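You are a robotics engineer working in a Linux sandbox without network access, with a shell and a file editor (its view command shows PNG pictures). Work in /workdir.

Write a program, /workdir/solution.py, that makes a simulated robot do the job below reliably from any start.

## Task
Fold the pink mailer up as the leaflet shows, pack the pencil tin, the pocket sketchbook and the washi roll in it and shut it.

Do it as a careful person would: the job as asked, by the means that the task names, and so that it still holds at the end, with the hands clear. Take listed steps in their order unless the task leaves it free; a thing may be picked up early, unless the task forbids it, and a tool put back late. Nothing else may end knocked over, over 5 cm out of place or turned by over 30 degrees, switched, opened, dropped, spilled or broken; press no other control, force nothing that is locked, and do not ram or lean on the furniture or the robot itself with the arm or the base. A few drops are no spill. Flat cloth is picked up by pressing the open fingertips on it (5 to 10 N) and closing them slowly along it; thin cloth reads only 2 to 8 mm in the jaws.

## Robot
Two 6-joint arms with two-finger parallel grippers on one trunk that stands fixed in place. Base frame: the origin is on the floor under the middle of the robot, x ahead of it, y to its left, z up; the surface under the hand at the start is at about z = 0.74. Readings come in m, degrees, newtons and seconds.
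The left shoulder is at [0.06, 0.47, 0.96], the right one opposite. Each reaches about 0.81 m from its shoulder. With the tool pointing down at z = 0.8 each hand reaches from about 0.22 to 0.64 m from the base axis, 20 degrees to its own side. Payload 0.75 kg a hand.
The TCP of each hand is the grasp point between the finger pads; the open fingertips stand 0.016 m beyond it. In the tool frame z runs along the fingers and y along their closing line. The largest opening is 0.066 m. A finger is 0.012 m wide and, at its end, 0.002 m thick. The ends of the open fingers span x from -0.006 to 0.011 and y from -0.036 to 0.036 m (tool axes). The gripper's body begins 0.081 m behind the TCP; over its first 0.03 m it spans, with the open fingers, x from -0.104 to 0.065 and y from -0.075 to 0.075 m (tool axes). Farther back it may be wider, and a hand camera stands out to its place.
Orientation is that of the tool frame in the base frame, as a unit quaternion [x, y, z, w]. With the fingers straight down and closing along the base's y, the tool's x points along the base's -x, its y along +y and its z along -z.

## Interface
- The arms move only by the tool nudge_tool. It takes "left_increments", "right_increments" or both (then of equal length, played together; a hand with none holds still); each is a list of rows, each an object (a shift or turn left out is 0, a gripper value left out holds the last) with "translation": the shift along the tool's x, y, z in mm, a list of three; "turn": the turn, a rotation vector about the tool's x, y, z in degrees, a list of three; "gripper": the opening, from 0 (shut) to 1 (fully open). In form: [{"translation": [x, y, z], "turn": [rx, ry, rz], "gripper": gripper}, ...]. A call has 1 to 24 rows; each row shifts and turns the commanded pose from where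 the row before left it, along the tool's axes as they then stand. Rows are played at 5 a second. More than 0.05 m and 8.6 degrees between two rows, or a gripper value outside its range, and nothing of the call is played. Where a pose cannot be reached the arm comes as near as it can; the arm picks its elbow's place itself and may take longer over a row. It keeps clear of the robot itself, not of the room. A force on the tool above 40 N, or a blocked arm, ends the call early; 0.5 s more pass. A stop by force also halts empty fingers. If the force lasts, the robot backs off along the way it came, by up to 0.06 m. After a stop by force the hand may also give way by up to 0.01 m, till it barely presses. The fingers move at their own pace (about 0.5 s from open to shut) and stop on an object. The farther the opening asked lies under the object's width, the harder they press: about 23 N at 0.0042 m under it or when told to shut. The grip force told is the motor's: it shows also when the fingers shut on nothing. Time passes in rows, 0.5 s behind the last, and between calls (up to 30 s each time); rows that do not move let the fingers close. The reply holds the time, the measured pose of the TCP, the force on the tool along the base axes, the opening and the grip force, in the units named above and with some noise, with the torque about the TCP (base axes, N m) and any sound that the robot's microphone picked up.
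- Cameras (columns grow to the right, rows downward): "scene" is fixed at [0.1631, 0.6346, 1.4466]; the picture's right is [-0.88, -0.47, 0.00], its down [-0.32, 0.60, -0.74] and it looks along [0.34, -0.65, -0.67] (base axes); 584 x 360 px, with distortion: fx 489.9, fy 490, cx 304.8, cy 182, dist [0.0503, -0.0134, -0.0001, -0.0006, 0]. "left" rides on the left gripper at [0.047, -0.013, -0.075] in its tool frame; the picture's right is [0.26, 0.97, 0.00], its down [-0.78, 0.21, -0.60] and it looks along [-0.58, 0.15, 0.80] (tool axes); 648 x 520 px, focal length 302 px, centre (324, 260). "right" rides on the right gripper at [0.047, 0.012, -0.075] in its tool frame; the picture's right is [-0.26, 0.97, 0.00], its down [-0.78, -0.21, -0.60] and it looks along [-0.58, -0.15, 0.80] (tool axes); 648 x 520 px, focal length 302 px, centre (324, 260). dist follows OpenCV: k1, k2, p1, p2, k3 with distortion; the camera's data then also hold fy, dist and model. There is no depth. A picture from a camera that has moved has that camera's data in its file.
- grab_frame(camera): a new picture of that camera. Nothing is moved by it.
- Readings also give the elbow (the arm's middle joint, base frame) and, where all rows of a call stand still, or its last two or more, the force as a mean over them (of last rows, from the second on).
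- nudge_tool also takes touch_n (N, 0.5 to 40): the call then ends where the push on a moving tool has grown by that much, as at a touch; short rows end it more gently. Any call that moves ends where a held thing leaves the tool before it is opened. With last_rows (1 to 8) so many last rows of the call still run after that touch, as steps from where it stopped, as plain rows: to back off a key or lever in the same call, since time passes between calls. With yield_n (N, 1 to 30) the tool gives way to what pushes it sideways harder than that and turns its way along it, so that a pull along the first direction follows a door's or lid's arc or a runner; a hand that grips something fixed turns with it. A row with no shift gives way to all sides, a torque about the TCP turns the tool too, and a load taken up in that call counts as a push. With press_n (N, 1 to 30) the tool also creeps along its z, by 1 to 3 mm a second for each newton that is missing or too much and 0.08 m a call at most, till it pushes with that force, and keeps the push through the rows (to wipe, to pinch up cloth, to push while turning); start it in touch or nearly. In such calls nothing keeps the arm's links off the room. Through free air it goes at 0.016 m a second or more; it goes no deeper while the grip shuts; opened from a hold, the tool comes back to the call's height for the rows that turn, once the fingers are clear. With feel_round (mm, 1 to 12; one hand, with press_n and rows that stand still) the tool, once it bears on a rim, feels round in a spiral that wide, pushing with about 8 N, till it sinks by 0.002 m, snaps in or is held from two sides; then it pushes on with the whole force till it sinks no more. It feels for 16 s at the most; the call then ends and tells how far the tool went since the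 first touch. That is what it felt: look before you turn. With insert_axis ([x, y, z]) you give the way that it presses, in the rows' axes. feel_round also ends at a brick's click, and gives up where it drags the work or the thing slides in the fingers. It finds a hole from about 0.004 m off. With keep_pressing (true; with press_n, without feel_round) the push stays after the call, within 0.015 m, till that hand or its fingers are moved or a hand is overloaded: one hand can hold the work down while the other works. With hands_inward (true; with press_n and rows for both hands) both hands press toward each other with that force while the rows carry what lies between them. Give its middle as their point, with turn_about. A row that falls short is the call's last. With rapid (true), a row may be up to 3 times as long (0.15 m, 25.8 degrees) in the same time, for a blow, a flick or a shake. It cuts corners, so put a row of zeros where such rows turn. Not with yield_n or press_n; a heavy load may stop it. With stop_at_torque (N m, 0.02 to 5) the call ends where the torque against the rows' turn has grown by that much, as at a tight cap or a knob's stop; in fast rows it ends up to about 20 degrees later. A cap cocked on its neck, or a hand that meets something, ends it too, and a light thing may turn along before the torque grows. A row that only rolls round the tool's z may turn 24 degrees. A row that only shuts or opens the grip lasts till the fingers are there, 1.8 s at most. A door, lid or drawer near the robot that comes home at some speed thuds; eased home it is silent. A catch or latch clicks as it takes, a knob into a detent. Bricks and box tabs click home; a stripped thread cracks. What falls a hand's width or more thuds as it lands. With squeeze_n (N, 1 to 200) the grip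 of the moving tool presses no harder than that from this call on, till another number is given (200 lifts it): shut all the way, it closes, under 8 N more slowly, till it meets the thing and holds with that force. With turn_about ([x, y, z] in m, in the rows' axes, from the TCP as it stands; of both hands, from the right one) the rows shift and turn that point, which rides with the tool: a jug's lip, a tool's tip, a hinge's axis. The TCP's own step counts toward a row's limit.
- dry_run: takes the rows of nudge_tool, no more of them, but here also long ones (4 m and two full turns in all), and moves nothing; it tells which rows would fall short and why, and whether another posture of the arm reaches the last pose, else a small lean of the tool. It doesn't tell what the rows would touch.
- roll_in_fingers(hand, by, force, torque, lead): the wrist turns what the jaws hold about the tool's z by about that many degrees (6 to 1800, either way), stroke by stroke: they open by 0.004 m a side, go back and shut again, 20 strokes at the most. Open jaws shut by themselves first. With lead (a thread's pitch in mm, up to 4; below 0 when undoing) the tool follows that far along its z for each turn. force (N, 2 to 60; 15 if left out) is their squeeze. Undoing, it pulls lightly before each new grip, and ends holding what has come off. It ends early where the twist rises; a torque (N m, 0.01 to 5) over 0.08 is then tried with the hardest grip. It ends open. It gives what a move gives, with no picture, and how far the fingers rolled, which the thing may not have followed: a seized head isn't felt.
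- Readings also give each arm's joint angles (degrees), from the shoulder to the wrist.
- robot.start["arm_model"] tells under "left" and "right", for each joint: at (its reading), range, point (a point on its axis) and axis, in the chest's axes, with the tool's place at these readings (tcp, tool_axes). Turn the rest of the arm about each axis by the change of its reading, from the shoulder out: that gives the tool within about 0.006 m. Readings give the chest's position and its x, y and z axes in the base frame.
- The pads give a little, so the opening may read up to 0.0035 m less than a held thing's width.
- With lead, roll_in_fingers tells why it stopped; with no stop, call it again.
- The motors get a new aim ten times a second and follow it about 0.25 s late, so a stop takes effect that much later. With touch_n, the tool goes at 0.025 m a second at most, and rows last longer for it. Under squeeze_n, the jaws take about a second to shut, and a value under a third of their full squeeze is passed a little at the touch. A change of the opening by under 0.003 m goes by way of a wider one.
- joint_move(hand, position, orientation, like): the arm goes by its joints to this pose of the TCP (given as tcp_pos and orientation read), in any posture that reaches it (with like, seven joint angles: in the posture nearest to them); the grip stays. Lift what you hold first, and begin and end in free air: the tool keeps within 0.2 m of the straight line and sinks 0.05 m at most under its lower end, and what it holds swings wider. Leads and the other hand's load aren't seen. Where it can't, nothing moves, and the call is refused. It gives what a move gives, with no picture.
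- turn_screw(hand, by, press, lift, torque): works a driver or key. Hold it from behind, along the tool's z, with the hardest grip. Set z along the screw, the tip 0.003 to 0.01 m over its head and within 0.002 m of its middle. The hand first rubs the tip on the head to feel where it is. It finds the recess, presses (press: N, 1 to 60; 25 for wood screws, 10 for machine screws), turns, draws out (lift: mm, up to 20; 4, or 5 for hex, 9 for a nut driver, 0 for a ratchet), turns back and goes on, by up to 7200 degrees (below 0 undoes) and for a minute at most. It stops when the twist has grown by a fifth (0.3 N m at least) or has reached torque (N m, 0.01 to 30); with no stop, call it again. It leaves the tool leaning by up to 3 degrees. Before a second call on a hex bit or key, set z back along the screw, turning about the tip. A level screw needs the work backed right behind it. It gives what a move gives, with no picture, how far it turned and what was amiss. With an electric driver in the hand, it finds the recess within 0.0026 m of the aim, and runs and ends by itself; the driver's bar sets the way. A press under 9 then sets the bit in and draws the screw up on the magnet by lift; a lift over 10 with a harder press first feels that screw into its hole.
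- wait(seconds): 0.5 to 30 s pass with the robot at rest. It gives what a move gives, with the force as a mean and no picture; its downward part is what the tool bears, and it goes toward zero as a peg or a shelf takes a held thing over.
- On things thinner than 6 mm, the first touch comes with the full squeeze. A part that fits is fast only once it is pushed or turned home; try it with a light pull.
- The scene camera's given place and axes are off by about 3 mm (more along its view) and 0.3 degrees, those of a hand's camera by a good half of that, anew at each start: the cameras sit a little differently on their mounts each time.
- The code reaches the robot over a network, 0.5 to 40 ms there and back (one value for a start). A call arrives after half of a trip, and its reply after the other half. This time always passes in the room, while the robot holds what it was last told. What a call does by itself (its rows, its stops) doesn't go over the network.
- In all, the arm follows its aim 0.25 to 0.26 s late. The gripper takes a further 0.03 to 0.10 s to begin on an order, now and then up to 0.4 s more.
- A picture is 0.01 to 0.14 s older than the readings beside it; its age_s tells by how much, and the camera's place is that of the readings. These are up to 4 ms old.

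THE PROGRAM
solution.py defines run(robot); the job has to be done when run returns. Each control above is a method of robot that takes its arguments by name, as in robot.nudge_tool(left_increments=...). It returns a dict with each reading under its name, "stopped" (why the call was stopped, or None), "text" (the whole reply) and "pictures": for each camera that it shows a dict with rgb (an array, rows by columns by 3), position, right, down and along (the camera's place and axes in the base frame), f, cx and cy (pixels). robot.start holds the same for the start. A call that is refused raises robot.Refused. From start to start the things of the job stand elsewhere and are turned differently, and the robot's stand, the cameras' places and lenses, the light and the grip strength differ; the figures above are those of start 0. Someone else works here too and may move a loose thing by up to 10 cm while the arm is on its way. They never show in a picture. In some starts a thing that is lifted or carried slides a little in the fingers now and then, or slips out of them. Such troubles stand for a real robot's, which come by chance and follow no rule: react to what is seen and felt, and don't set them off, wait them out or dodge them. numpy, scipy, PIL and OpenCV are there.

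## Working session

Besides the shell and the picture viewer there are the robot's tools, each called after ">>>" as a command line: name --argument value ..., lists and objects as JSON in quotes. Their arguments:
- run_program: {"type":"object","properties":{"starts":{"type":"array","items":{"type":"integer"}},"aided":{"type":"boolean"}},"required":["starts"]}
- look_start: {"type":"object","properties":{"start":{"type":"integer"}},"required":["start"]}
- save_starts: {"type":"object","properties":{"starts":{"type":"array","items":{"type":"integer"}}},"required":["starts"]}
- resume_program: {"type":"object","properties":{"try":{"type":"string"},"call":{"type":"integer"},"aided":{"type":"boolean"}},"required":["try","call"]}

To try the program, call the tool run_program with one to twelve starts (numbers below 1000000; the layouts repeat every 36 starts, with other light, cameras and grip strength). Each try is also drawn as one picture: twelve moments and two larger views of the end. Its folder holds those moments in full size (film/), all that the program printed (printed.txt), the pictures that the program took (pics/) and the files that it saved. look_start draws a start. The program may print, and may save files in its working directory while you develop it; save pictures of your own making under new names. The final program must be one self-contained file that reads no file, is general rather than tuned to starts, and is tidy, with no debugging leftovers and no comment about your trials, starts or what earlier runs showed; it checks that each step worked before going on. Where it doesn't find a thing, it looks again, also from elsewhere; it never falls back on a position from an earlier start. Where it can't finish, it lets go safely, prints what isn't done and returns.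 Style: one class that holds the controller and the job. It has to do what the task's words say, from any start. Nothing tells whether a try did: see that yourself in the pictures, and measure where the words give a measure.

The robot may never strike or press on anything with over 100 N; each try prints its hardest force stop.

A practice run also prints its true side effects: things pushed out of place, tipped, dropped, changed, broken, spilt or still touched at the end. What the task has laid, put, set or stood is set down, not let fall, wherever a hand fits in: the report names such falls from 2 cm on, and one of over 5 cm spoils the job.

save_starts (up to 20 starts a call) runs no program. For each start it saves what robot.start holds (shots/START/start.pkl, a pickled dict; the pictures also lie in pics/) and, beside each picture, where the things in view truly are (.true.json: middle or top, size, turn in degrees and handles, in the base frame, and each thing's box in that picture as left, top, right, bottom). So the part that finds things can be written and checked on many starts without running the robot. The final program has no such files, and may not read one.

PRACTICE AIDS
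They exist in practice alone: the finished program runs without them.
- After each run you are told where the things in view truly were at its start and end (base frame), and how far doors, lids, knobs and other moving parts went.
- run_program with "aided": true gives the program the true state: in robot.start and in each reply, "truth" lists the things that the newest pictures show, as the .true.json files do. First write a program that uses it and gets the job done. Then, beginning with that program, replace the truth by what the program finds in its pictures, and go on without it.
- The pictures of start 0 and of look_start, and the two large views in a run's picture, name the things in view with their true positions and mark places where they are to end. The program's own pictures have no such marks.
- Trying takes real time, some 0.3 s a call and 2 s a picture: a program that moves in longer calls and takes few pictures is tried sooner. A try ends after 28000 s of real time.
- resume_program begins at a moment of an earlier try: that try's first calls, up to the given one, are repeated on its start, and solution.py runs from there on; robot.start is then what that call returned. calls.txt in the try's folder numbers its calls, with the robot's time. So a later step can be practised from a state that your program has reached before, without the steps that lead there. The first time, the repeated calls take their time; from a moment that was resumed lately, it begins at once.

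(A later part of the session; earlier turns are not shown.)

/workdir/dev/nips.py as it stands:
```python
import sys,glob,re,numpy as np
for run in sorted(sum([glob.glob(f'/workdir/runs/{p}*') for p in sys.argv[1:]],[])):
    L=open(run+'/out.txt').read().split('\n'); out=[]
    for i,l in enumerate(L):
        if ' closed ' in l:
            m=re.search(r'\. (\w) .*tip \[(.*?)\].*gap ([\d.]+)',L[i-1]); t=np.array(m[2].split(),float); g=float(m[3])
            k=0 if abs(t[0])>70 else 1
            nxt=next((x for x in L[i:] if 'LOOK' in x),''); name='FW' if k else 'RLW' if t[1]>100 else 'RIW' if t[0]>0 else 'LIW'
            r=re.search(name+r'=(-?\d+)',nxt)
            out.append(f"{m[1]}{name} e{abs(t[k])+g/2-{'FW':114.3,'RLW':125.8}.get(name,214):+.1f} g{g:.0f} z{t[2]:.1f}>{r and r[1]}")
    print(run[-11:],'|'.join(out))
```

>>> run_program --starts '[20,25,3,13,29,8]' --aided true

```text
start 20: the program ran to its end; ended at 676 s after 413 calls; force stops 0; side effects: parcel left inner is still touched; parcel front is still touched; picture: runs/097_start20/film.png
truly, at the start (base frame, m): pink mailer middle [0.368, -0.08, 0.741], turned -75.0 degrees; pencil tin middle [0.601, 0.235, 0.754], turned -80.0 degrees; pink mailer inside top [0.371, -0.079, 0.743], turned -75.0 degrees; pocket sketchbook middle [0.447, 0.221, 0.754], turned -1.0 degrees; washi roll middle [0.525, 0.228, 0.754], turned -85.0 degrees; pink mailer right outer wall middle [0.398, -0.191, 0.741], turned to -0.0 degrees (shut 90.0, open 0.0); pink mailer back wall middle [0.448, -0.058, 0.741], turned to -0.0 degrees (shut 90.0, open 0.0); pink mailer right back ear middle [0.473, -0.158, 0.741], turned to 0.0 degrees (shut 90.0, open 0.0); pink mailer front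 wall middle [0.288, -0.102, 0.741], turned to 0.0 degrees (shut 90.0, open 0.0); pink mailer right wall top middle [0.407, -0.225, 0.741], turned to -0.0 degrees (shut 90.0, open 0.0); pink mailer right front ear middle [0.316, -0.201, 0.741], turned to -0.0 degrees (shut 90.0, open 0.0); pink mailer right inner wall middle [0.416, -0.258, 0.741], turned to -0.0 degrees (shut 90.0, open 0.0); pink mailer lid middle [0.526, -0.037, 0.741], turned to -0.0 degrees (shut 90.0, open 0.0); pink mailer right lid wing middle [0.551, -0.129, 0.741], turned to 0.0 degrees (shut 90.0, open 0.0); pink mailer left back ear middle [0.419, 0.04, 0.741], turned to 0.0 degrees (shut 90.0, open 0.0); pink mailer left outer wall middle [0.337, 0.03, 0.741], turned to -0.0 degrees (shut 90.0, open 0.0)
truly, at the end (base frame, m): pink mailer middle [0.292, -0.037, 0.782], turned -89.0 degrees; pencil tin middle [0.601, 0.235, 0.754], turned -80.0 degrees; pink mailer inside top [0.296, -0.036, 0.784], turned -89.0 degrees; pocket sketchbook middle [0.447, 0.221, 0.754], turned -1.0 degrees; washi roll middle [0.525, 0.228, 0.754], turned -85.0 degrees; pink mailer left inner wall middle [0.29, 0.049, 0.801], turned to 94.0 degrees (shut 90.0, open 0.0); pink mailer left wall top middle [0.289, 0.078, 0.792], turned to 26.0 degrees (shut 90.0, open 0.0); pink mailer left outer wall middle [0.289, 0.056, 0.765], turned to 78.0 degrees (shut 90.0, open 0.0); pink mailer left front ear middle [0.26, 0.039, 0.772], turned to 112.1 degrees (shut 90.0, open 0.0); pink mailer left back ear middle [0.333, 0.054, 0.773], turned to 83.4 degrees (shut 90.0, open 0.0); pink mailer right back ear middle [0.336, -0.088, 0.854], turned to 87.8 degrees (shut 90.0, open 0.0); pink mailer back wall middle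 [0.356, -0.021, 0.807], turned to 65.0 degrees (shut 90.0, open 0.0); pink mailer front wall middle [0.241, -0.023, 0.809], turned to 91.9 degrees (shut 90.0, open 0.0); pink mailer right front ear middle [0.265, -0.092, 0.847], turned to 90.8 degrees (shut 90.0, open 0.0); pink mailer right lid wing middle [0.413, -0.074, 0.902], turned to 18.4 degrees (shut 90.0, open 0.0); pink mailer lid middle [0.415, 0.004, 0.849], turned to -41.3 degrees (shut 90.0, open 0.0)
truly, parts that move: pink mailer right outer wall turns from 90 (shut) to 0 (open) degrees: -0 at the start, -0.1 to 5.1 on the way, 0.6 at the end; pink mailer back wall turns from 90 (shut) to 0 (open) degrees: -0 at the start, -0.2 to 140.5 on the way, 65 at the end; pink mailer right back ear turns from 90 (shut) to 0 (open) degrees: 0 at the start, -7.1 to 167.8 on the way, 87.8 at the end; pink mailer front wall turns from 90 (shut) to 0 (open) degrees: 0 at the start, 0 to 140.4 on the way, 91.9 at the end; pink mailer right wall top turns from 90 (shut) to 0 (open) degrees: -0 at the start, -0.8 to 7.7 on the way, 0.9 at the end; pink mailer right front ear turns from 90 (shut) to 0 (open) degrees: -0 at the start, -11.1 to 172 on the way, 90.8 at the end; pink mailer right inner wall turns from 90 (shut) to 0 (open) degrees: -0 at the start, -0 to 33.3 on the way, 18.2 at the end; pink mailer lid turns from 90 (shut) to 0 (open) degrees: -0 at the start, -83.5 to 9.9 on the way, -41.3 at the end

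start 25: the program ran to its end; ended at 444 s after 242 calls; force stops 0; side effects: none; picture: runs/097_start25/film.png
truly, at the start (base frame, m): pink mailer middle [0.337, -0.049, 0.741], turned -84.0 degrees; pencil tin middle [0.524, 0.239, 0.754], turned -85.0 degrees; pink mailer inside top [0.341, -0.049, 0.743], turned -84.0 degrees; pocket sketchbook middle [0.37, 0.239, 0.754], turned -6.0 degrees; washi roll middle [0.448, 0.239, 0.754], turned -90.0 degrees; pink mailer back wall middle [0.419, -0.041, 0.741], turned to -0.0 degrees (shut 90.0, open 0.0); pink mailer front wall middle [0.254, -0.058, 0.741], turned to 0.0 degrees (shut 90.0, open 0.0); pink mailer left outer wall middle [0.325, 0.065, 0.741], turned to -0.0 degrees (shut 90.0, open 0.0); pink mailer right outer wall middle [0.348, -0.164, 0.741], turned to -0.0 degrees (shut 90.0, open 0.0); pink mailer left back ear middle [0.408, 0.061, 0.741], turned to 0.0 degrees (shut 90.0, open 0.0); pink mailer right back ear middle [0.428, -0.143, 0.741], turned to 0.0 degrees (shut 90.0, open 0.0); pink mailer left front ear middle [0.245, 0.044, 0.741], turned to -0.0 degrees (shut 90.0, open 0.0); pink mailer right front ear middle [0.266, -0.16, 0.741], turned to -0.0 degrees (shut 90.0, open 0.0); order board middle [0.448, 0.239, 0.745], turned -90.0 degrees; pink mailer left wall top middle [0.322, 0.1, 0.741], turned to -0.0 degrees (shut 90.0, open 0.0); pink mailer lid middle [0.5, -0.033, 0.741], turned to -0.0 degrees (shut 90.0, open 0.0)
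truly, at the end (base frame, m): pink mailer middle [0.375, -0.108, 0.741], turned -90.0 degrees; pencil tin middle [0.524, 0.24, 0.754], turned -85.0 degrees; pink mailer inside top [0.379, -0.108, 0.743], turned -90.0 degrees; pocket sketchbook middle [0.37, 0.239, 0.754], turned -6.0 degrees; washi roll middle [0.448, 0.239, 0.754], turned -90.0 degrees; pink mailer left lid wing middle [0.485, -0.013, 0.838], turned to 0.2 degrees (shut 90.0, open 0.0); pink mailer tuck flap middle [0.52, -0.108, 0.907], turned to 0.3 degrees (shut 90.0, open 0.0); pink mailer right front ear middle [0.331, -0.189, 0.779], turned to 89.2 degrees (shut 90.0, open 0.0); pink mailer lid middle [0.485, -0.108, 0.838], turned to 8.3 degrees (shut 90.0, open 0.0); pink mailer right lid wing middle [0.476, -0.2, 0.842], turned to 26.8 degrees (shut 90.0, open 0.0); pink mailer left back ear middle [0.425, -0.027, 0.779], turned to 86.7 degrees (shut 90.0, open 0.0); pink mailer left front ear middle [0.33, -0.027, 0.779], turned to 85.8 degrees (shut 90.0, open 0.0); pink mailer front wall middle [0.31, -0.109, 0.769], turned to 62.7 degrees (shut 90.0, open 0.0); pink mailer right outer wall middle [0.376, -0.223, 0.742], turned to 0.1 degrees (shut 90.0, open 0.0); pink mailer right back ear middle [0.445, -0.21, 0.766], turned to -1.1 degrees (shut 90.0, open 0.0); pink mailer right wall top middle [0.376, -0.258, 0.742], turned to 0.9 degrees (shut 90.0, open 0.0)
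truly, parts that move: pink mailer back wall turns from 90 (shut) to 0 (open) degrees: -0 at the start, -0.1 to 141.9 on the way, 55.2 at the end; pink mailer front wall turns from 90 (shut) to 0 (open) degrees: 0 at the start, 0 to 142 on the way, 62.7 at the end; pink mailer left outer wall turns from 90 (shut) to 0 (open) degrees: -0 at the start, -0.2 to 0.7 on the way, 0 at the end; pink mailer right outer wall turns from 90 (shut) to 0 (open) degrees: -0 at the start, -0.1 to 4.9 on the way, 0.1 at the end; pink mailer left back ear turns from 90 (shut) to 0 (open) degrees: 0 at the start, -9.7 to 161.4 on the way, 86.7 at the end; pink mailer right back ear turns from 90 (shut) to 0 (open) degrees: 0 at the start, -9.2 to 0.5 on the way, -1.1 at the end; pink mailer left front ear turns from 90 (shut) to 0 (open) degrees: -0 at the start, -14.4 to 163.8 on the way, 85.8 at the end; pink mailer right front ear turns from 90 (shut) to 0 (open) degrees: -0 at the start, -14.4 to 170.3 on the way, 89.2 at the end

start 3: the program ran to its end; ended at 301 s after 164 calls; force stops 3, the hardest at 50 N; side effects: none; picture: runs/097_start3/film.png
truly, at the start (base frame, m): pink mailer middle [0.305, -0.163, 0.741], turned -70.0 degrees; pencil tin middle [0.482, 0.173, 0.754], turned -85.0 degrees; pink mailer inside top [0.309, -0.162, 0.743], turned -70.0 degrees; pocket sketchbook middle [0.328, 0.174, 0.754], turned -6.0 degrees; washi roll middle [0.406, 0.174, 0.754], turned -90.0 degrees; pink mailer back wall middle [0.384, -0.135, 0.741], turned to -0.0 degrees (shut 90.0, open 0.0); order board middle [0.406, 0.174, 0.745], turned -90.0 degrees; pink mailer left outer wall middle [0.267, -0.055, 0.741], turned to -0.0 degrees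 (shut 90.0, open 0.0); pink mailer left back ear middle [0.348, -0.039, 0.741], turned to 0.0 degrees (shut 90.0, open 0.0); pink mailer front wall middle [0.227, -0.191, 0.741], turned to 0.0 degrees (shut 90.0, open 0.0); pink mailer right back ear middle [0.417, -0.232, 0.741], turned to 0.0 degrees (shut 90.0, open 0.0); pink mailer right outer wall middle [0.344, -0.271, 0.741], turned to -0.0 degrees (shut 90.0, open 0.0); pink mailer left wall top middle [0.255, -0.022, 0.741], turned to -0.0 degrees (shut 90.0, open 0.0); pink mailer left front ear middle [0.194, -0.094, 0.741], turned to -0.0 degrees (shut 90.0, open 0.0); pink mailer lid middle [0.46, -0.108, 0.741], turned to -0.0 degrees (shut 90.0, open 0.0); pink mailer left lid wing middle [0.428, -0.018, 0.741], turned to 0.0 degrees (shut 90.0, open 0.0)
truly, at the end (base frame, m): pink mailer middle [0.278, -0.07, 0.742], turned -90.0 degrees; pink mailer inside top [0.282, -0.07, 0.743], turned -90.0 degrees; pocket sketchbook middle [0.328, 0.174, 0.754], turned -6.0 degrees; washi roll middle [0.406, 0.174, 0.754], turned -90.0 degrees; pink mailer tuck flap middle [0.376, -0.071, 0.906], turned to -0.2 degrees (shut 90.0, open 0.0); pink mailer right lid wing middle [0.361, -0.158, 0.828], turned to 48.5 degrees (shut 90.0, open 0.0); pink mailer left lid wing middle [0.38, 0.024, 0.829], turned to 0.3 degrees (shut 90.0, open 0.0); pink mailer lid middle [0.379, -0.071, 0.829], turned to 55.5 degrees (shut 90.0, open 0.0); pink mailer right inner wall middle [0.277, -0.252, 0.751], turned to 17.9 degrees (shut 90.0, open 0.0); pink mailer right back ear middle [0.353, -0.173, 0.759], turned to 0.3 degrees (shut 90.0, open 0.0); pink mailer left back ear middle [0.355, 0.032, 0.76], turned to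 1.3 degrees (shut 90.0, open 0.0); pink mailer right wall top middle [0.277, -0.219, 0.742], turned to 0.6 degrees (shut 90.0, open 0.0); pink mailer right outer wall middle [0.277, -0.185, 0.741], turned to 0.1 degrees (shut 90.0, open 0.0); pink mailer left outer wall middle [0.279, 0.045, 0.743], turned to 1.8 degrees (shut 90.0, open 0.0); pink mailer back wall middle [0.355, -0.07, 0.76], turned to 36.4 degrees (shut 90.0, open 0.0); pink mailer left wall top middle [0.28, 0.08, 0.744], turned to 1.0 degrees (shut 90.0, open 0.0)
truly, parts that move: pink mailer back wall turns from 90 (shut) to 0 (open) degrees: -0 at the start, -0.4 to 78 on the way, 36.4 at the end; pink mailer left outer wall turns from 90 (shut) to 0 (open) degrees: -0 at the start, -0.1 to 1.8 on the way, 1.8 at the end; pink mailer left back ear turns from 90 (shut) to 0 (open) degrees: 0 at the start, 0 to 1.4 on the way, 1.3 at the end; pink mailer front wall turns from 90 (shut) to 0 (open) degrees: 0 at the start, 0 to 0.3 on the way, 0.1 at the end; pink mailer right back ear turns from 90 (shut) to 0 (open) degrees: 0 at the start, 0 to 0.4 on the way, 0.3 at the end; pink mailer right outer wall turns from 90 (shut) to 0 (open) degrees: -0 at the start, -0.1 to 3.2 on the way, 0.1 at the end; pink mailer left wall top turns from 90 (shut) to 0 (open) degrees: -0 at the start, -1 to 1.5 on the way, 1 at the end; pink mailer left front ear turns from 90 (shut) to 0 (open) degrees: -0 at the start, -0 to 1.4 on the way, 1.3 at the end

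start 13: the program ran to its end; ended at 476 s after 265 calls; force stops 0; side effects: none; picture: runs/097_start13/film.png
truly, at the start (base frame, m): pink mailer middle [0.396, -0.133, 0.741], turned -8.0 degrees; pencil tin middle [0.355, 0.244, 0.754], turned 93.0 degrees; pink mailer inside top [0.397, -0.129, 0.743], turned -8.0 degrees; pocket sketchbook middle [0.509, 0.24, 0.754], turned 172.0 degrees; washi roll middle [0.431, 0.242, 0.754], turned 88.0 degrees; pink mailer left outer wall middle [0.282, -0.116, 0.741], turned to -0.0 degrees (shut 90.0, open 0.0); pink mailer left back ear middle [0.307, -0.037, 0.741], turned to 0.0 degrees (shut 90.0, open 0.0); pink mailer left wall top middle [0.248, -0.111, 0.741], turned to -0.0 degrees (shut 90.0, open 0.0); pink mailer back wall middle [0.408, -0.05, 0.741], turned to -0.0 degrees (shut 90.0, open 0.0); pink mailer left front ear middle [0.283, -0.198, 0.741], turned to -0.0 degrees (shut 90.0, open 0.0); pink mailer front wall middle [0.384, -0.214, 0.741], turned to 0.0 degrees (shut 90.0, open 0.0); pink mailer left inner wall middle [0.214, -0.106, 0.741], turned to -0.0 degrees (shut 90.0, open 0.0); order board middle [0.431, 0.242, 0.745], turned 88.0 degrees; pink mailer left lid wing middle [0.326, 0.044, 0.741], turned to 0.0 degrees (shut 90.0, open 0.0); pink mailer lid middle [0.42, 0.03, 0.741], turned to -0.0 degrees (shut 90.0, open 0.0); pink mailer right outer wall middle [0.51, -0.15, 0.741], turned to -0.0 degrees (shut 90.0, open 0.0)
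truly, at the end (base frame, m): pink mailer middle [0.378, -0.113, 0.741], turned -90.0 degrees; pencil tin middle [0.355, 0.244, 0.754], turned 93.0 degrees; pink mailer inside top [0.382, -0.113, 0.743], turned -90.0 degrees; pocket sketchbook middle [0.509, 0.24, 0.754], turned 172.0 degrees; washi roll middle [0.431, 0.242, 0.754], turned 88.0 degrees; pink mailer left lid wing middle [0.489, -0.018, 0.837], turned to 0.5 degrees (shut 90.0, open 0.0); pink mailer tuck flap middle [0.525, -0.113, 0.906], turned to -0.9 degrees (shut 90.0, open 0.0); pink mailer lid middle [0.489, -0.113, 0.837], turned to 8.3 degrees (shut 90.0, open 0.0); pink mailer right front ear middle [0.33, -0.194, 0.779], turned to 87.0 degrees (shut 90.0, open 0.0); pink mailer right lid wing middle [0.482, -0.206, 0.841], turned to 20.1 degrees (shut 90.0, open 0.0); pink mailer left back ear middle [0.429, -0.03, 0.779], turned to 82.6 degrees (shut 90.0, open 0.0); pink mailer left front ear middle [0.33, -0.032, 0.779], turned to 88.0 degrees (shut 90.0, open 0.0); pink mailer front wall middle [0.31, -0.113, 0.768], turned to 58.3 degrees (shut 90.0, open 0.0); pink mailer right back ear middle [0.447, -0.215, 0.766], turned to -0.9 degrees (shut 90.0, open 0.0); pink mailer right outer wall middle [0.378, -0.228, 0.742], turned to 0.1 degrees (shut 90.0, open 0.0); pink mailer left outer wall middle [0.378, 0.002, 0.742], turned to 0.1 degrees (shut 90.0, open 0.0)
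truly, parts that move: pink mailer left outer wall turns from 90 (shut) to 0 (open) degrees: -0 at the start, -0.2 to 1 on the way, 0.1 at the end; pink mailer left back ear turns from 90 (shut) to 0 (open) degrees: 0 at the start, -9 to 158.4 on the way, 82.6 at the end; pink mailer left wall top turns from 90 (shut) to 0 (open) degrees: -0 at the start, -0.9 to 1.3 on the way, 0.9 at the end; pink mailer back wall turns from 90 (shut) to 0 (open) degrees: -0 at the start, -0.1 to 141.5 on the way, 54.4 at the end; pink mailer left front ear turns from 90 (shut) to 0 (open) degrees: -0 at the start, -10.1 to 169 on the way, 88 at the end; pink mailer front wall turns from 90 (shut) to 0 (open) degrees: 0 at the start, 0 to 139.9 on the way, 58.3 at the end; pink mailer left inner wall turns from 90 (shut) to 0 (open) degrees: -0 at the start, -0 to 26.5 on the way, 16.1 at the end; pink mailer left lid wing turns from 90 (shut) to 0 (open) degrees: 0 at the start, 0 to 0.5 on the way, 0.5 at the end

start 29: the program ran to its end; ended at 718 s after 404 calls; force stops 1, the hardest at 40 N; side effects: parcel right roll is still touched; picture: runs/097_start29/film.png
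truly, at the start (base frame, m): pink mailer middle [0.366, -0.065, 0.741], turned -102.0 degrees; pencil tin middle [0.52, 0.273, 0.754], turned -90.0 degrees; pink mailer inside top [0.37, -0.066, 0.743], turned -102.0 degrees; pocket sketchbook middle [0.367, 0.285, 0.754], turned -11.0 degrees; washi roll middle [0.445, 0.279, 0.754], turned -95.0 degrees; pink mailer front wall middle [0.286, -0.048, 0.741], turned to 0.0 degrees (shut 90.0, open 0.0); pink mailer back wall middle [0.448, -0.083, 0.741], turned to -0.0 degrees (shut 90.0, open 0.0); pink mailer right outer wall middle [0.342, -0.178, 0.741], turned to -0.0 degrees (shut 90.0, open 0.0); pink mailer right front ear middle [0.265, -0.148, 0.741], turned to -0.0 degrees (shut 90.0, open 0.0); order board middle [0.445, 0.279, 0.745], turned -95.0 degrees; pink mailer left front ear middle [0.308, 0.052, 0.741], turned to -0.0 degrees (shut 90.0, open 0.0); pink mailer left outer wall middle [0.39, 0.047, 0.741], turned to -0.0 degrees (shut 90.0, open 0.0); pink mailer right back ear middle [0.425, -0.182, 0.741], turned to 0.0 degrees (shut 90.0, open 0.0); pink mailer right wall top middle [0.335, -0.212, 0.741], turned to -0.0 degrees (shut 90.0, open 0.0); pink mailer left back ear middle [0.468, 0.018, 0.741], turned to 0.0 degrees (shut 90.0, open 0.0); pink mailer left wall top middle [0.398, 0.081, 0.741], turned to -0.0 degrees (shut 90.0, open 0.0)
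truly, at the end (base frame, m): pink mailer middle [0.242, -0.098, 0.791], turned -114.0 degrees; pink mailer inside top [0.246, -0.1, 0.79], turned -114.0 degrees; pocket sketchbook middle [0.367, 0.285, 0.754], turned -11.0 degrees; washi roll middle [0.445, 0.279, 0.754], turned -95.0 degrees; pink mailer left inner wall middle [0.325, -0.016, 0.82], turned to 69.5 degrees (shut 90.0, open 0.0); pink mailer right lid wing middle [0.34, -0.243, 0.801], turned to 21.3 degrees (shut 90.0, open 0.0); pink mailer left wall top middle [0.324, 0.01, 0.802], turned to 36.5 degrees (shut 90.0, open 0.0); pink mailer right back ear middle [0.262, -0.201, 0.808], turned to 69.5 degrees (shut 90.0, open 0.0); pink mailer left front ear middle [0.271, -0.012, 0.826], turned to 86.9 degrees (shut 90.0, open 0.0); pink mailer right front ear middle [0.208, -0.158, 0.861], turned to 85.6 degrees (shut 90.0, open 0.0); pink mailer lid middle [0.375, -0.16, 0.773], turned to -34.1 degrees (shut 90.0, open 0.0); pink mailer left outer wall middle [0.298, -0.007, 0.786], turned to 47.5 degrees (shut 90.0, open 0.0); pink mailer back wall middle [0.303, -0.129, 0.771], turned to 62.8 degrees (shut 90.0, open 0.0); pink mailer right outer wall middle [0.198, -0.201, 0.817], turned to 1.7 degrees (shut 90.0, open 0.0); pink mailer front wall middle [0.222, -0.075, 0.852], turned to 70.8 degrees (shut 90.0, open 0.0); pink mailer right wall top middle [0.185, -0.232, 0.825], turned to -1.2 degrees (shut 90.0, open 0.0)
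truly, parts that move: pink mailer front wall turns from 90 (shut) to 0 (open) degrees: 0 at the start, 0 to 138.2 on the way, 70.8 at the end; pink mailer back wall turns from 90 (shut) to 0 (open) degrees: -0 at the start, -0.1 to 140.5 on the way, 62.8 at the end; pink mailer right outer wall turns from 90 (shut) to 0 (open) degrees: -0 at the start, -0.9 to 4.1 on the way, 1.7 at the end; pink mailer right front ear turns from 90 (shut) to 0 (open) degrees: -0 at the start, -6.6 to 171.3 on the way, 85.6 at the end; pink mailer left front ear turns from 90 (shut) to 0 (open) degrees: -0 at the start, -6.6 to 167.7 on the way, 86.9 at the end; pink mailer left outer wall turns from 90 (shut) to 0 (open) degrees: -0 at the start, -0.1 to 90.3 on the way, 47.5 at the end; pink mailer right back ear turns from 90 (shut) to 0 (open) degrees: 0 at the start, -7 to 170.3 on the way, 69.5 at the end; pink mailer right wall top turns from 90 (shut) to 0 (open) degrees: -0 at the start, -1.2 to 7.3 on the way, -1.2 at the end

start 8: the program ran to its end; ended at 400 s after 222 calls; force stops 0; side effects: none; picture: runs/097_start8/film.png
truly, at the start (base frame, m): pink mailer middle [0.281, -0.206, 0.741], turned -77.0 degrees; pencil tin middle [0.47, 0.108, 0.754], turned -94.0 degrees; pink mailer inside top [0.284, -0.205, 0.743], turned -77.0 degrees; pocket sketchbook middle [0.318, 0.134, 0.754], turned -15.0 degrees; washi roll middle [0.395, 0.121, 0.754], turned -99.0 degrees; order board middle [0.395, 0.121, 0.745], turned -99.0 degrees; pink mailer right back ear middle [0.383, -0.287, 0.741], turned to 0.0 degrees (shut 90.0, open 0.0); pink mailer back wall middle [0.362, -0.187, 0.741], turned to -0.0 degrees (shut 90.0, open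 0.0); pink mailer right lid wing middle [0.462, -0.261, 0.741], turned to 0.0 degrees (shut 90.0, open 0.0); pink mailer lid middle [0.441, -0.168, 0.741], turned to -0.0 degrees (shut 90.0, open 0.0); pink mailer left inner wall middle [0.239, -0.027, 0.741], turned to -0.0 degrees (shut 90.0, open 0.0); pink mailer right outer wall middle [0.307, -0.318, 0.741], turned to -0.0 degrees (shut 90.0, open 0.0); pink mailer right wall top middle [0.315, -0.352, 0.741], turned to -0.0 degrees (shut 90.0, open 0.0); pink mailer left wall top middle [0.247, -0.06, 0.741], turned to -0.0 degrees (shut 90.0, open 0.0); pink mailer left back ear middle [0.337, -0.087, 0.741], turned to 0.0 degrees (shut 90.0, open 0.0); pink mailer left lid wing middle [0.419, -0.076, 0.741], turned to 0.0 degrees (shut 90.0, open 0.0)
truly, at the end (base frame, m): pink mailer middle [0.388, -0.179, 0.742], turned -89.0 degrees; pencil tin middle [0.47, 0.108, 0.754], turned -94.0 degrees; pink mailer inside top [0.392, -0.179, 0.743], turned -89.0 degrees; washi roll middle [0.395, 0.121, 0.754], turned -99.0 degrees; pink mailer left lid wing middle [0.485, -0.083, 0.844], turned to 0.3 degrees (shut 90.0, open 0.0); pink mailer tuck flap middle [0.515, -0.177, 0.916], turned to -1.2 degrees (shut 90.0, open 0.0); pink mailer lid middle [0.486, -0.178, 0.844], turned to 6.5 degrees (shut 90.0, open 0.0); pink mailer right lid wing middle [0.479, -0.271, 0.847], turned to 24.7 degrees (shut 90.0, open 0.0); pink mailer left back ear middle [0.452, -0.075, 0.768], turned to -0.8 degrees (shut 90.0, open 0.0); pink mailer left inner wall middle [0.385, 0.002, 0.754], turned to 23.4 degrees (shut 90.0, open 0.0); pink mailer left outer wall middle [0.386, -0.064, 0.742], turned to 0.1 degrees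 (shut 90.0, open 0.0); pink mailer left front ear middle [0.306, -0.077, 0.75], turned to 1.1 degrees (shut 90.0, open 0.0); pink mailer left wall top middle [0.386, -0.029, 0.742], turned to 0.6 degrees (shut 90.0, open 0.0); pink mailer right front ear middle [0.309, -0.282, 0.75], turned to 0.3 degrees (shut 90.0, open 0.0); pink mailer back wall middle [0.454, -0.178, 0.77], turned to 62.3 degrees (shut 90.0, open 0.0); pink mailer front wall middle [0.306, -0.18, 0.75], turned to 16.1 degrees (shut 90.0, open 0.0)
truly, parts that move: pink mailer right back ear turns from 90 (shut) to 0 (open) degrees: 0 at the start, -9.4 to 0.5 on the way, -0.8 at the end; pink mailer back wall turns from 90 (shut) to 0 (open) degrees: -0 at the start, -0.3 to 142.1 on the way, 62.3 at the end; pink mailer right lid wing turns from 90 (shut) to 0 (open) degrees: 0 at the start, 0 to 50.3 on the way, 24.7 at the end; pink mailer lid turns from 90 (shut) to 0 (open) degrees: -0 at the start, -0 to 21.5 on the way, 6.5 at the end; pink mailer left inner wall turns from 90 (shut) to 0 (open) degrees: -0 at the start, -0 to 39.8 on the way, 23.4 at the end; pink mailer right outer wall turns from 90 (shut) to 0 (open) degrees: -0 at the start, -0.3 to 3.6 on the way, -0 at the end; pink mailer right wall top turns from 90 (shut) to 0 (open) degrees: -0 at the start, -0.9 to 6.7 on the way, 0.7 at the end; pink mailer left wall top turns from 90 (shut) to 0 (open) degrees: -0 at the start, -1.5 to 1.2 on the way, 0.6 at the end
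```

```bash
cd /workdir; f(){ ./o $1 | grep -v "MARK\|place\|carried\|pinched\|slide " | sed 's/ err .*//; s/LOOK [0-9/]* //' | cut -c1-140; }; for s in 20 29; do echo == $s; f 097_start$s; done
```

```text
== 20
29 calibrated 47.2 87 [-1.3 -0.4 0.4 1.3 1.3 0.3] [0.1 0. -0.1 1.1 -1.6 2.1]
38 frame [1.1 4.4] 0.7
38 survey 0.0 232.7 651.8 [521.6 232.9] -84.3
52 (370,-76,-74) d(-0,1,-0) RIW=16
65 (367,-109,-90) d(-1,2,-0) RIW=19
77 (368,-113,-90) d(4,1,-0) LIW=-1
90 (369,-112,-90) d(-0,1,0) LIW=15
104 (369,-109,-89) d(-4,-0,1) RLW=16
114 pressed [2.4 1.3 -0.8] [0.6 -0.9 -1.6]
122 (368,-111,-90) d(2,-0,-1) BW=44 L=2 RLW=19
131 pressed [-2.3 5.5 7.2] [0.9 1. -0.6]
139 (348,-116,-98) d(5,-21,-9) BW=69 L=1 RLW=18
154 (376,-108,-89) d(-2,-2,1) LIW=17 RLW=19 RIW=20
168 (376,-107,-89) d(-1,-0,0) FW=17
176 pressed [-1.6 -1. 0.6] [1.2 1. -1.1]
185 (378,-108,-88) d(1,2,1) FW=72
195 pressed [2.5 -4.5 0.2] [-0.9 1. 0. ]
203 (379,-107,-88) d(-1,1,0) FW=62 LFE=90
212 pressed [0.1 -3.5 -2.7] [-1.6 0.9 -0.3]
220 (379,-107,-88) d(0,0,-0) FW=56 RFE=91
231 pressed [-2.4 2.4 -1.8] [0.7 1. 0.3]
239 (380,-106,-88) d(-1,1,-0) BW=57 LBE=87
248 pressed [2. 1. -1.4] [-1.2 0.7 -0.5]
256 (380,-106,-88) d(1,1,0) BW=58 RBE=89
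265 pressed [1.5 0.7 2.9] [0.3 0.9 -0.2]
273 (379,-106,-88) d(-0,-1,-0) LOW=42 LWT=-2(!1) LIW=21
288 (346,-50,-90) d(0,1,0) FW=56 LWT=-2(!1) LIW=21 RLW=18 RIW=18
292 braced 21.3 [-0.5 1.2 2. ] FW=80 BW=77
295 lid [1.6 2.6 4.2]
300 (346,-51,-90) d(0,0,-0) FW=81 BW=77 L=-44 RBE=95
306 rolled 14.3 [1.8 6.3 8. ] LWT=62 LIW=108 LOW=90 LBE=91 LFE=90 BW=78 FW=80
306 seat 7.3 [-80. 8. 35.] [0. 71.9 -69.5] [-76. 36. 68.5] [-51.2 -13.7 -84.8] [-85.9 8.2 50.5]
315 released 8.3 [-1.8 1.4 1.6] LIW=120 LOW=90 LWT=60 LFE=90 LBE=90 FW=83 BW=79
320 press 0 6 [-2.4 -1.8 2.2] LIW=120 LOW=90 LWT=60 LFE=90 LBE=90 BW=79 FW=83
321 press 0 11 [-2.6 -2. 1.9]
323 press 0 16 [-2.7 -2.3 1.8] LIW=119 LOW=90 LWT=61 LFE=90 LBE=90 BW=79 FW=83
324 press 0 21 [-2.9 -2.1 1.6]
326 press 0 26 [-3. -2.4 1.5] LIW=118 LOW=90 LWT=62 LFE=90 LBE=90 BW=80 FW=83
331 press -3 6 [4.1 -4.2 -10. ] LIW=118 LOW=90 LWT=62 LFE=90 LBE=90 BW=80 FW=83
336 press 3 6 [-2.7 -0.6 3.1] LIW=118 LWT=61 LOW=90 LFE=90 LBE=90 BW=80 FW=83
337 press 3 11 [-2.6 -0.7 3.2]
339 press 3 16 [-2.5 -0.9 3.1] LIW=118 LWT=62 LOW=90 LFE=90 LBE=90 BW=80 FW=83
340 press 3 21 [-2.6 -1.4 3.3]
342 press 3 26 [-2.8 -1.5 3.1] LIW=116 LWT=64 LOW=90 LFE=90 LBE=90 BW=80 FW=82
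352 (292,-49,-89) d(-2,-54,1) FW=73 BW=64 LFE=91(!88) LBE=86 LOW=51 LWT=40(!33) LIW=64(!71) RBE=87
357 braced 20.4 [-1.3 2.8 0.5] BW=87 FW=82 LFE=88
361 (292,-49,-88) d(0,0,0) FW=83 BW=88 L=-42 LIW=64(!71) RFE=95 RBE=91(!94)
367 rolled 11.9 [22.6 0.2 37. ] LIW=65 LWT=47 LOW=80 LBE=88 LFE=149 BW=89
367 seat 0.0 [-80. 16. 35.] [0. 71.9 -69.5] [-76. 36. 68.5] [-40.7 0. -91.4] [-81.4 -45.5 36.2]
377 released 0.0 [18. 3.1 32.1] LIW=71 LWT=43 LOW=78 LBE=86 LFE=138 BW=74 FW=89
382 press 0 6 [2.6 -2.9 -4.2] LIW=76 LWT=39 LBE=86 LOW=79 LFE=138 BW=74 FW=91
383 press 0 11 [2.6 -2.8 -4.6]
385 press 0 16 [2.5 -2.8 -4.7] LIW=81 LWT=34 LBE=84 LOW=80 LFE=139 BW=65 FW=92
386 press 0 21 [2.5 -2.8 -4.9]
388 press 0 26 [2.5 -2.8 -5. ] LIW=84 LWT=31 LBE=85 LOW=80 LFE=137 BW=65 FW=92
392 press -3 6 [2.5 -3.9 -5.9] LIW=84 LWT=32 LOW=79 LBE=84 LFE=133 BW=65 FW=92
393 press -3 11 [2.4 -3.9 -6.3]
395 press -3 16 [2.4 -3.7 -6.8] LIW=87 LWT=30 LBE=84 LOW=80 LFE=131 BW=65 FW=92
396 press -3 21 [2.2 -3.6 -7.2]
401 press 3 6 [2.2 -4. -5.6] LIW=88 LWT=30 LBE=84 LOW=78 LFE=124 BW=65 FW=92
402 press 3 11 [2.1 -3.9 -5.9]
404 press 3 16 [1.9 -3.8 -6.1] LIW=91 LWT=28 LBE=84 LOW=78 LFE=122 BW=65 FW=92
405 press 3 21 [2. -3.8 -6.3]
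407 press 3 26 [2. -3.9 -6.5] LIW=94 LWT=25 LBE=84 LOW=79 LFE=119 BW=65 FW=92
411 NOTE left hand out of reach, approached as far as the arm can: row 1 (row 1: the arm would meet the robot's body; short by 0.011 m and 0
411 TROUBLE the left arm fell short
413 NOTE left hand out of reach, approached as far as the arm can: row 1 (row 1: the arm would meet the robot's body; short by 0.01 m and 0.
413 HALT the left arm fell short
== 29
33 calibrated 71.8 87 [0.1 0.2 -0. -2.6 0.8 0. ] [0.8 -0.1 -0.4 0.4 -1.6 0.5]
44 frame [2.1 4.7] 0.6
44 survey 0.0 232.5 652.6 [440.6 286.4] -94.1
59 (369,-59,-102) d(-2,1,0) RIW=18
72 (365,-110,-90) d(-0,-5,-0) RIW=21
85 (366,-111,-90) d(1,0,0) LIW=20(!17)
99 (365,-110,-89) d(-1,-0,1) RLW=14
109 pressed [3.4 -1.1 -1.6] [1.4 -2.9 -0.6]
117 (366,-111,-89) d(1,0,-1) BW=42 L=5 RLW=23
126 pressed [1. 5.3 6.8] [0.8 1.1 -0.7]
134 (361,-109,-90) d(-2,-5,-1) BW=68 L=5 RLW=22
148 (378,-109,-90) d(-1,-0,0) LIW=19 RLW=22 RIW=20
161 (382,-112,-90) d(3,4,0) FW=1
168 NOTE right hand out of reach, approached as far as the arm can: row 1 (row 1: the arm can't take that pose from this posture; short by 0
168 TROUBLE the right arm fell short
175 (382,-114,-90) d(2,0,0) FW=16
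181 STOP row 3 (right hand): the force on the tool passed its limit at 40 N (the re
181 TROUBLE stopped in row 3 (right hand): the force
190 (382,-113,-90) d(-0,0,0) FW=16
198 pressed [-1.7 -3.4 0.3] [-0.2 -0.3 -0.6]
206 (385,-114,-88) d(0,3,1) FW=71
215 pressed [2. -2.8 1. ] [1.2 1.1 0.2]
223 (385,-113,-88) d(-0,-0,-0) FW=60 LFE=89
232 pressed [1.3 -2.1 -1.1] [-0.9 0.6 0.4]
240 (385,-114,-88) d(0,0,0) FW=58 RFE=90
252 pressed [-4. 2.8 -2.6] [-0. 0.3 0.8]
260 (385,-113,-88) d(-1,0,-0) BW=56 LBE=90
270 pressed [2.6 -0.4 -3.6] [0.2 -0.3 0.4]
278 (386,-113,-88) d(1,1,0) BW=58 RBE=90
288 pressed [1.7 -0.1 1.6] [2. -0. 1.1]
296 (386,-113,-88) d(-0,-0,-0) LOW=43 LWT=-3(!1) LIW=21
311 (346,-50,-90) d(-0,1,-0) FW=58 LOW=39 LWT=-3(!1) LIW=22(!18) RLW=22 RIW=19
316 braced 21.3 [-3.9 0.7 4.9] BW=79 FW=80
319 lid [2.3 1. 5.4]
324 (346,-51,-90) d(1,0,0) FW=82 BW=79 L=-44 RFE=94(!99) RBE=96(!99)
328 STOP row 24 (left hand): the held thing left the tool; the commanded pose is no
330 rolled 13.9 [-3.5 -0.3 -1.8] LIW=114 LOW=90 LWT=63 LBE=90 LFE=90 BW=80 FW=80
330 seat 6.2 [-80. 8. 35.] [0. 71.9 -69.5] [-76. 24. 68.5] [-28.8 -28.8 -91.4] [-86.2 -33.8 37.8]
339 released 8.8 [1.3 3.3 4.6] LIW=117 LOW=90 LWT=62 LFE=90 LBE=90 FW=83 BW=80
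343 press 0 6 [-0.6 -0.1 2.6] LIW=117 LWT=63 LOW=90 LFE=90 LBE=90 BW=80 FW=82
344 press 0 11 [-1.5 -3.2 0.8]
346 press 0 16 [-1.9 -3. 0.7] LWT=65 LIW=114 LOW=90 LBE=90 LFE=90 BW=80 FW=80
347 press 0 21 [-2.3 -2.6 0.6]
349 press 0 26 [-2.2 -2.5 0.4] LWT=68 LIW=112 LOW=90 LBE=90 LFE=90 BW=80 FW=81
353 press -3 6 [2.6 -1.7 -10.2] LWT=66 LIW=114 LOW=90 LBE=90 LFE=90 BW=81 FW=81
357 press 3 6 [-1. -0.4 1.8] LWT=66 LIW=114 LOW=90 LBE=90 LFE=90 BW=81 FW=81
358 press 3 11 [-1.3 -0.7 1.5]
360 press 3 16 [-1.4 -0.5 1.5] LWT=68 LIW=112 LOW=90 LBE=90 LFE=90 BW=81 FW=81
361 press 3 21 [-1.6 -0.4 1.4]
363 press 3 26 [-2.2 -0.1 1.3] LWT=71 LIW=110 LOW=90 LBE=90 LFE=90 BW=81 FW=81
373 (316,-46,-92) d(-5,-31,-2) FW=74 L=-40 LBE=91(!87) LOW=99(!51) LWT=18(!36) LIW=20(!70) RFE=89 RBE=91 RLW=29(!21)
378 (286,-50,-87) d(5,-30,5) FW=106(!72) BW=30 LFE=74(!87) LBE=85 LOW=70(!51) LWT=71(!36) LIW=104(!70) RFE=99(!89) RLW=20 RIW=15(!18)
384 braced 56.1 [9.6 -5.1 -14.2] BW=60 FW=71 LFE=87 LBE=87
388 (245,-45,-102) d(-7,-41,-15) FW=65(!71) BW=64(!60) L=91(!-25) LFE=74(!87) LBE=98(!87) LOW=59 LWT=69(!36) LIW=102(!70) RFE=90(!86) RBE=93
392 (253,-37,-105) d(-10,6,-3) FW=27(!71) BW=56(!60) L=70(!-25) LFE=74(!87) LBE=101(!87) LOW=59(!50) LWT=71(!36) LIW=104(!70) RFE=57(!86) RB
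392 TROUBLE the mailer is not seen as it should be
399 (261,-64,-93) d(25,14,11) FW=25(!71) BW=59(!63) L=72(!-34) LFE=77(!87) LBE=101(!87) LOW=93(!48) LWT=33(!36) LIW=105(!70) RFE=56(!86) RBE
404 (270,-98,-89) d(33,11,4) FW=26(!71) BW=54(!63) L=89(!-34) TF=7 LFE=79(!87) LBE=99(!87) LOW=41(!48) LWT=-15(!36) LIW=90(!70) RFE=37(!86) 
404 HALT the mailer is not seen as it should be
```

```bash
cd /workdir; f(){ ./o $1 | grep -v "MARK\|place\|carried\|pinched\|slide " | sed 's/ err .*//; s/LOOK [0-9/]* //' | cut -c1-140; }; for s in 25 13 8 3; do echo == $s; f 097_start$s | tail -14; done; python dev/nips.py 097 | cut -c1-170
```

```text
== 25
173 (374,-108,-89) d(-1,1,1) FW=73
181 pressed [1.4 -3.4 1. ] [1.1 0.3 -0.4]
189 (375,-108,-89) d(0,1,0) FW=63 LFE=87
201 pressed [1.5 -2.1 -4. ] [-0. 1.3 -1.2]
209 (374,-107,-89) d(-1,-0,-0) FW=63 RFE=90
219 pressed [-0.6 2.9 -1.3] [-0.6 -0.7 0.4]
227 (376,-106,-89) d(-1,2,-0) BW=55 LBE=88
227 TROUBLE the right back ear is out of reach
232 (376,-106,-89) d(-0,-0,-0) BW=55 RBE=-2
232 TROUBLE the right back ear is out of reach
237 (376,-106,-89) d(0,0,-0) BW=55 RBE=-2
237 TROUBLE the right back ear is out of reach
242 (376,-106,-89) d(0,-0,-0) BW=55 RBE=-2
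242 HALT folding the right back ear: the right back ear is out of reach
== 13
197 (377,-109,-89) d(0,1,0) FW=72
206 pressed [1. -3.5 -0.9] [1.7 -0.1 -0.2]
214 (378,-110,-89) d(1,0,0) FW=62 LFE=89
224 pressed [0. -1.8 -1.4] [-1.3 -0.8 -0.3]
232 (378,-109,-89) d(-1,0,0) FW=58 RFE=87
242 pressed [-3. 0.9 -3.2] [-0.1 -1.4 0.3]
250 (378,-109,-90) d(-0,1,-0) BW=54 LBE=84
250 TROUBLE the right back ear is out of reach
255 (378,-109,-89) d(0,-0,0) BW=54 RBE=-1
255 TROUBLE the right back ear is out of reach
260 (378,-109,-89) d(0,0,0) BW=54 RBE=-1
260 TROUBLE the right back ear is out of reach
265 (378,-109,-89) d(0,-0,-0) BW=54 RBE=-1
265 HALT folding the right back ear: the right back ear is out of reach
== 8
118 pressed [1.6 -1.2 0. ] [2.9 -1.4 -0.9]
126 (271,-173,-90) d(3,-11,-5) BW=37 L=8 RLW=26
136 pressed [-0.1 4.8 5.7] [-1.1 0.9 -1.2]
144 (271,-174,-90) d(1,0,0) FW=-8 BW=71 L=9 RLW=25
157 (380,-179,-90) d(-1,2,0) FW=-2 LIW=23 RLW=25 RIW=22
172 (378,-179,-89) d(-1,-1,0) FW=14
177 NOTE left hand out of reach, approached as far as the arm can: row 1 (row 1: joint 2 at its end (1 is at the shoulder); short by 0.019 m
177 TROUBLE the left arm fell short
184 (369,-160,-89) d(-19,-9,1) FW=14
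194 pressed [3.6 3.2 -1.6] [-0.4 3.1 -1.3]
203 (377,-171,-89) d(11,7,-1) FW=16 BW=64
213 pressed [1.1 3.3 -2.4] [-2.1 4.4 -1.4]
222 (385,-179,-89) d(9,8,0) FW=15
222 HALT folding the front wall: the left arm fell short
== 3
87 (307,-126,-88) d(2,2,2) LIW=13(!17)
101 (307,-123,-87) d(-3,-0,1) RLW=17
111 pressed [-1.2 1.3 2.4] [0.1 -1.1 -1.3]
119 (299,-126,-91) d(3,-8,-4) BW=35 L=11 RLW=30
127 STOP row 17 (left hand): the force on the tool passed its limit at 50 N (the re
127 TROUBLE stopped in row 17 (left hand): the force
136 (287,-90,-92) d(-36,-13,-0) BW=37 L=40 RLW=47
141 STOP row 3 (left hand): the force on the tool passed its limit at 43 N (the rea
141 TROUBLE stopped in row 3 (left hand): the force 
148 (286,-91,-92) d(1,-0,-0) BW=36 L=40 RLW=47
155 STOP row 17 (left hand): the force on the tool passed its limit at 50 N (the re
155 TROUBLE stopped in row 17 (left hand): the force
164 (281,-67,-90) d(-24,-6,1) BW=36 L=56 RLW=48 RIW=21(!18)
164 HALT folding the back wall: stopped in row 17
097_start13 rFW e+0.8 g62 z1.7>18|rRIW e+5.0 g62 z1.8>16|lLIW e-0.3 g60 z4.8>16|rRLW e+0.9 g60 z4.5>16
097_start20 rRIW e+5.0 g63 z1.7>16|lLIW e-0.5 g52 z5.9>-1|lLIW e+3.3 g63 z4.4>15|rRLW e+1.7 g64 z5.1>16|rFW e-0.7 g60 z5.5>17
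097_start25 rRIW e+3.3 g62 z1.6>17|lLIW e-0.4 g60 z3.7>14|rRLW e+1.5 g60 z3.7>16|lFW e+2.8 g61 z3.4>15
097_start29 rRIW e+2.4 g63 z2.3>18|lLIW e+1.5 g64 z4.7>20|rRLW e+2.4 g60 z6.7>14|lFW e+0.1 g59 z5.6>1|rFW e+0.1 g63 z5.3>16
/097_start3 rRIW e+4.1 g62 z2.9>18|rLIW e+0.0 g61 z3.5>13|rRLW e+1.3 g63 z5.9>17
/097_start8 rRIW e+3.5 g62 z1.0>18|rLIW e+1.3 g63 z2.9>10|rLIW e-0.8 g58 z2.7>21|rRLW e+1.7 g63 z2.3>15|rFW e-0.0 g60 z4.8>14
```

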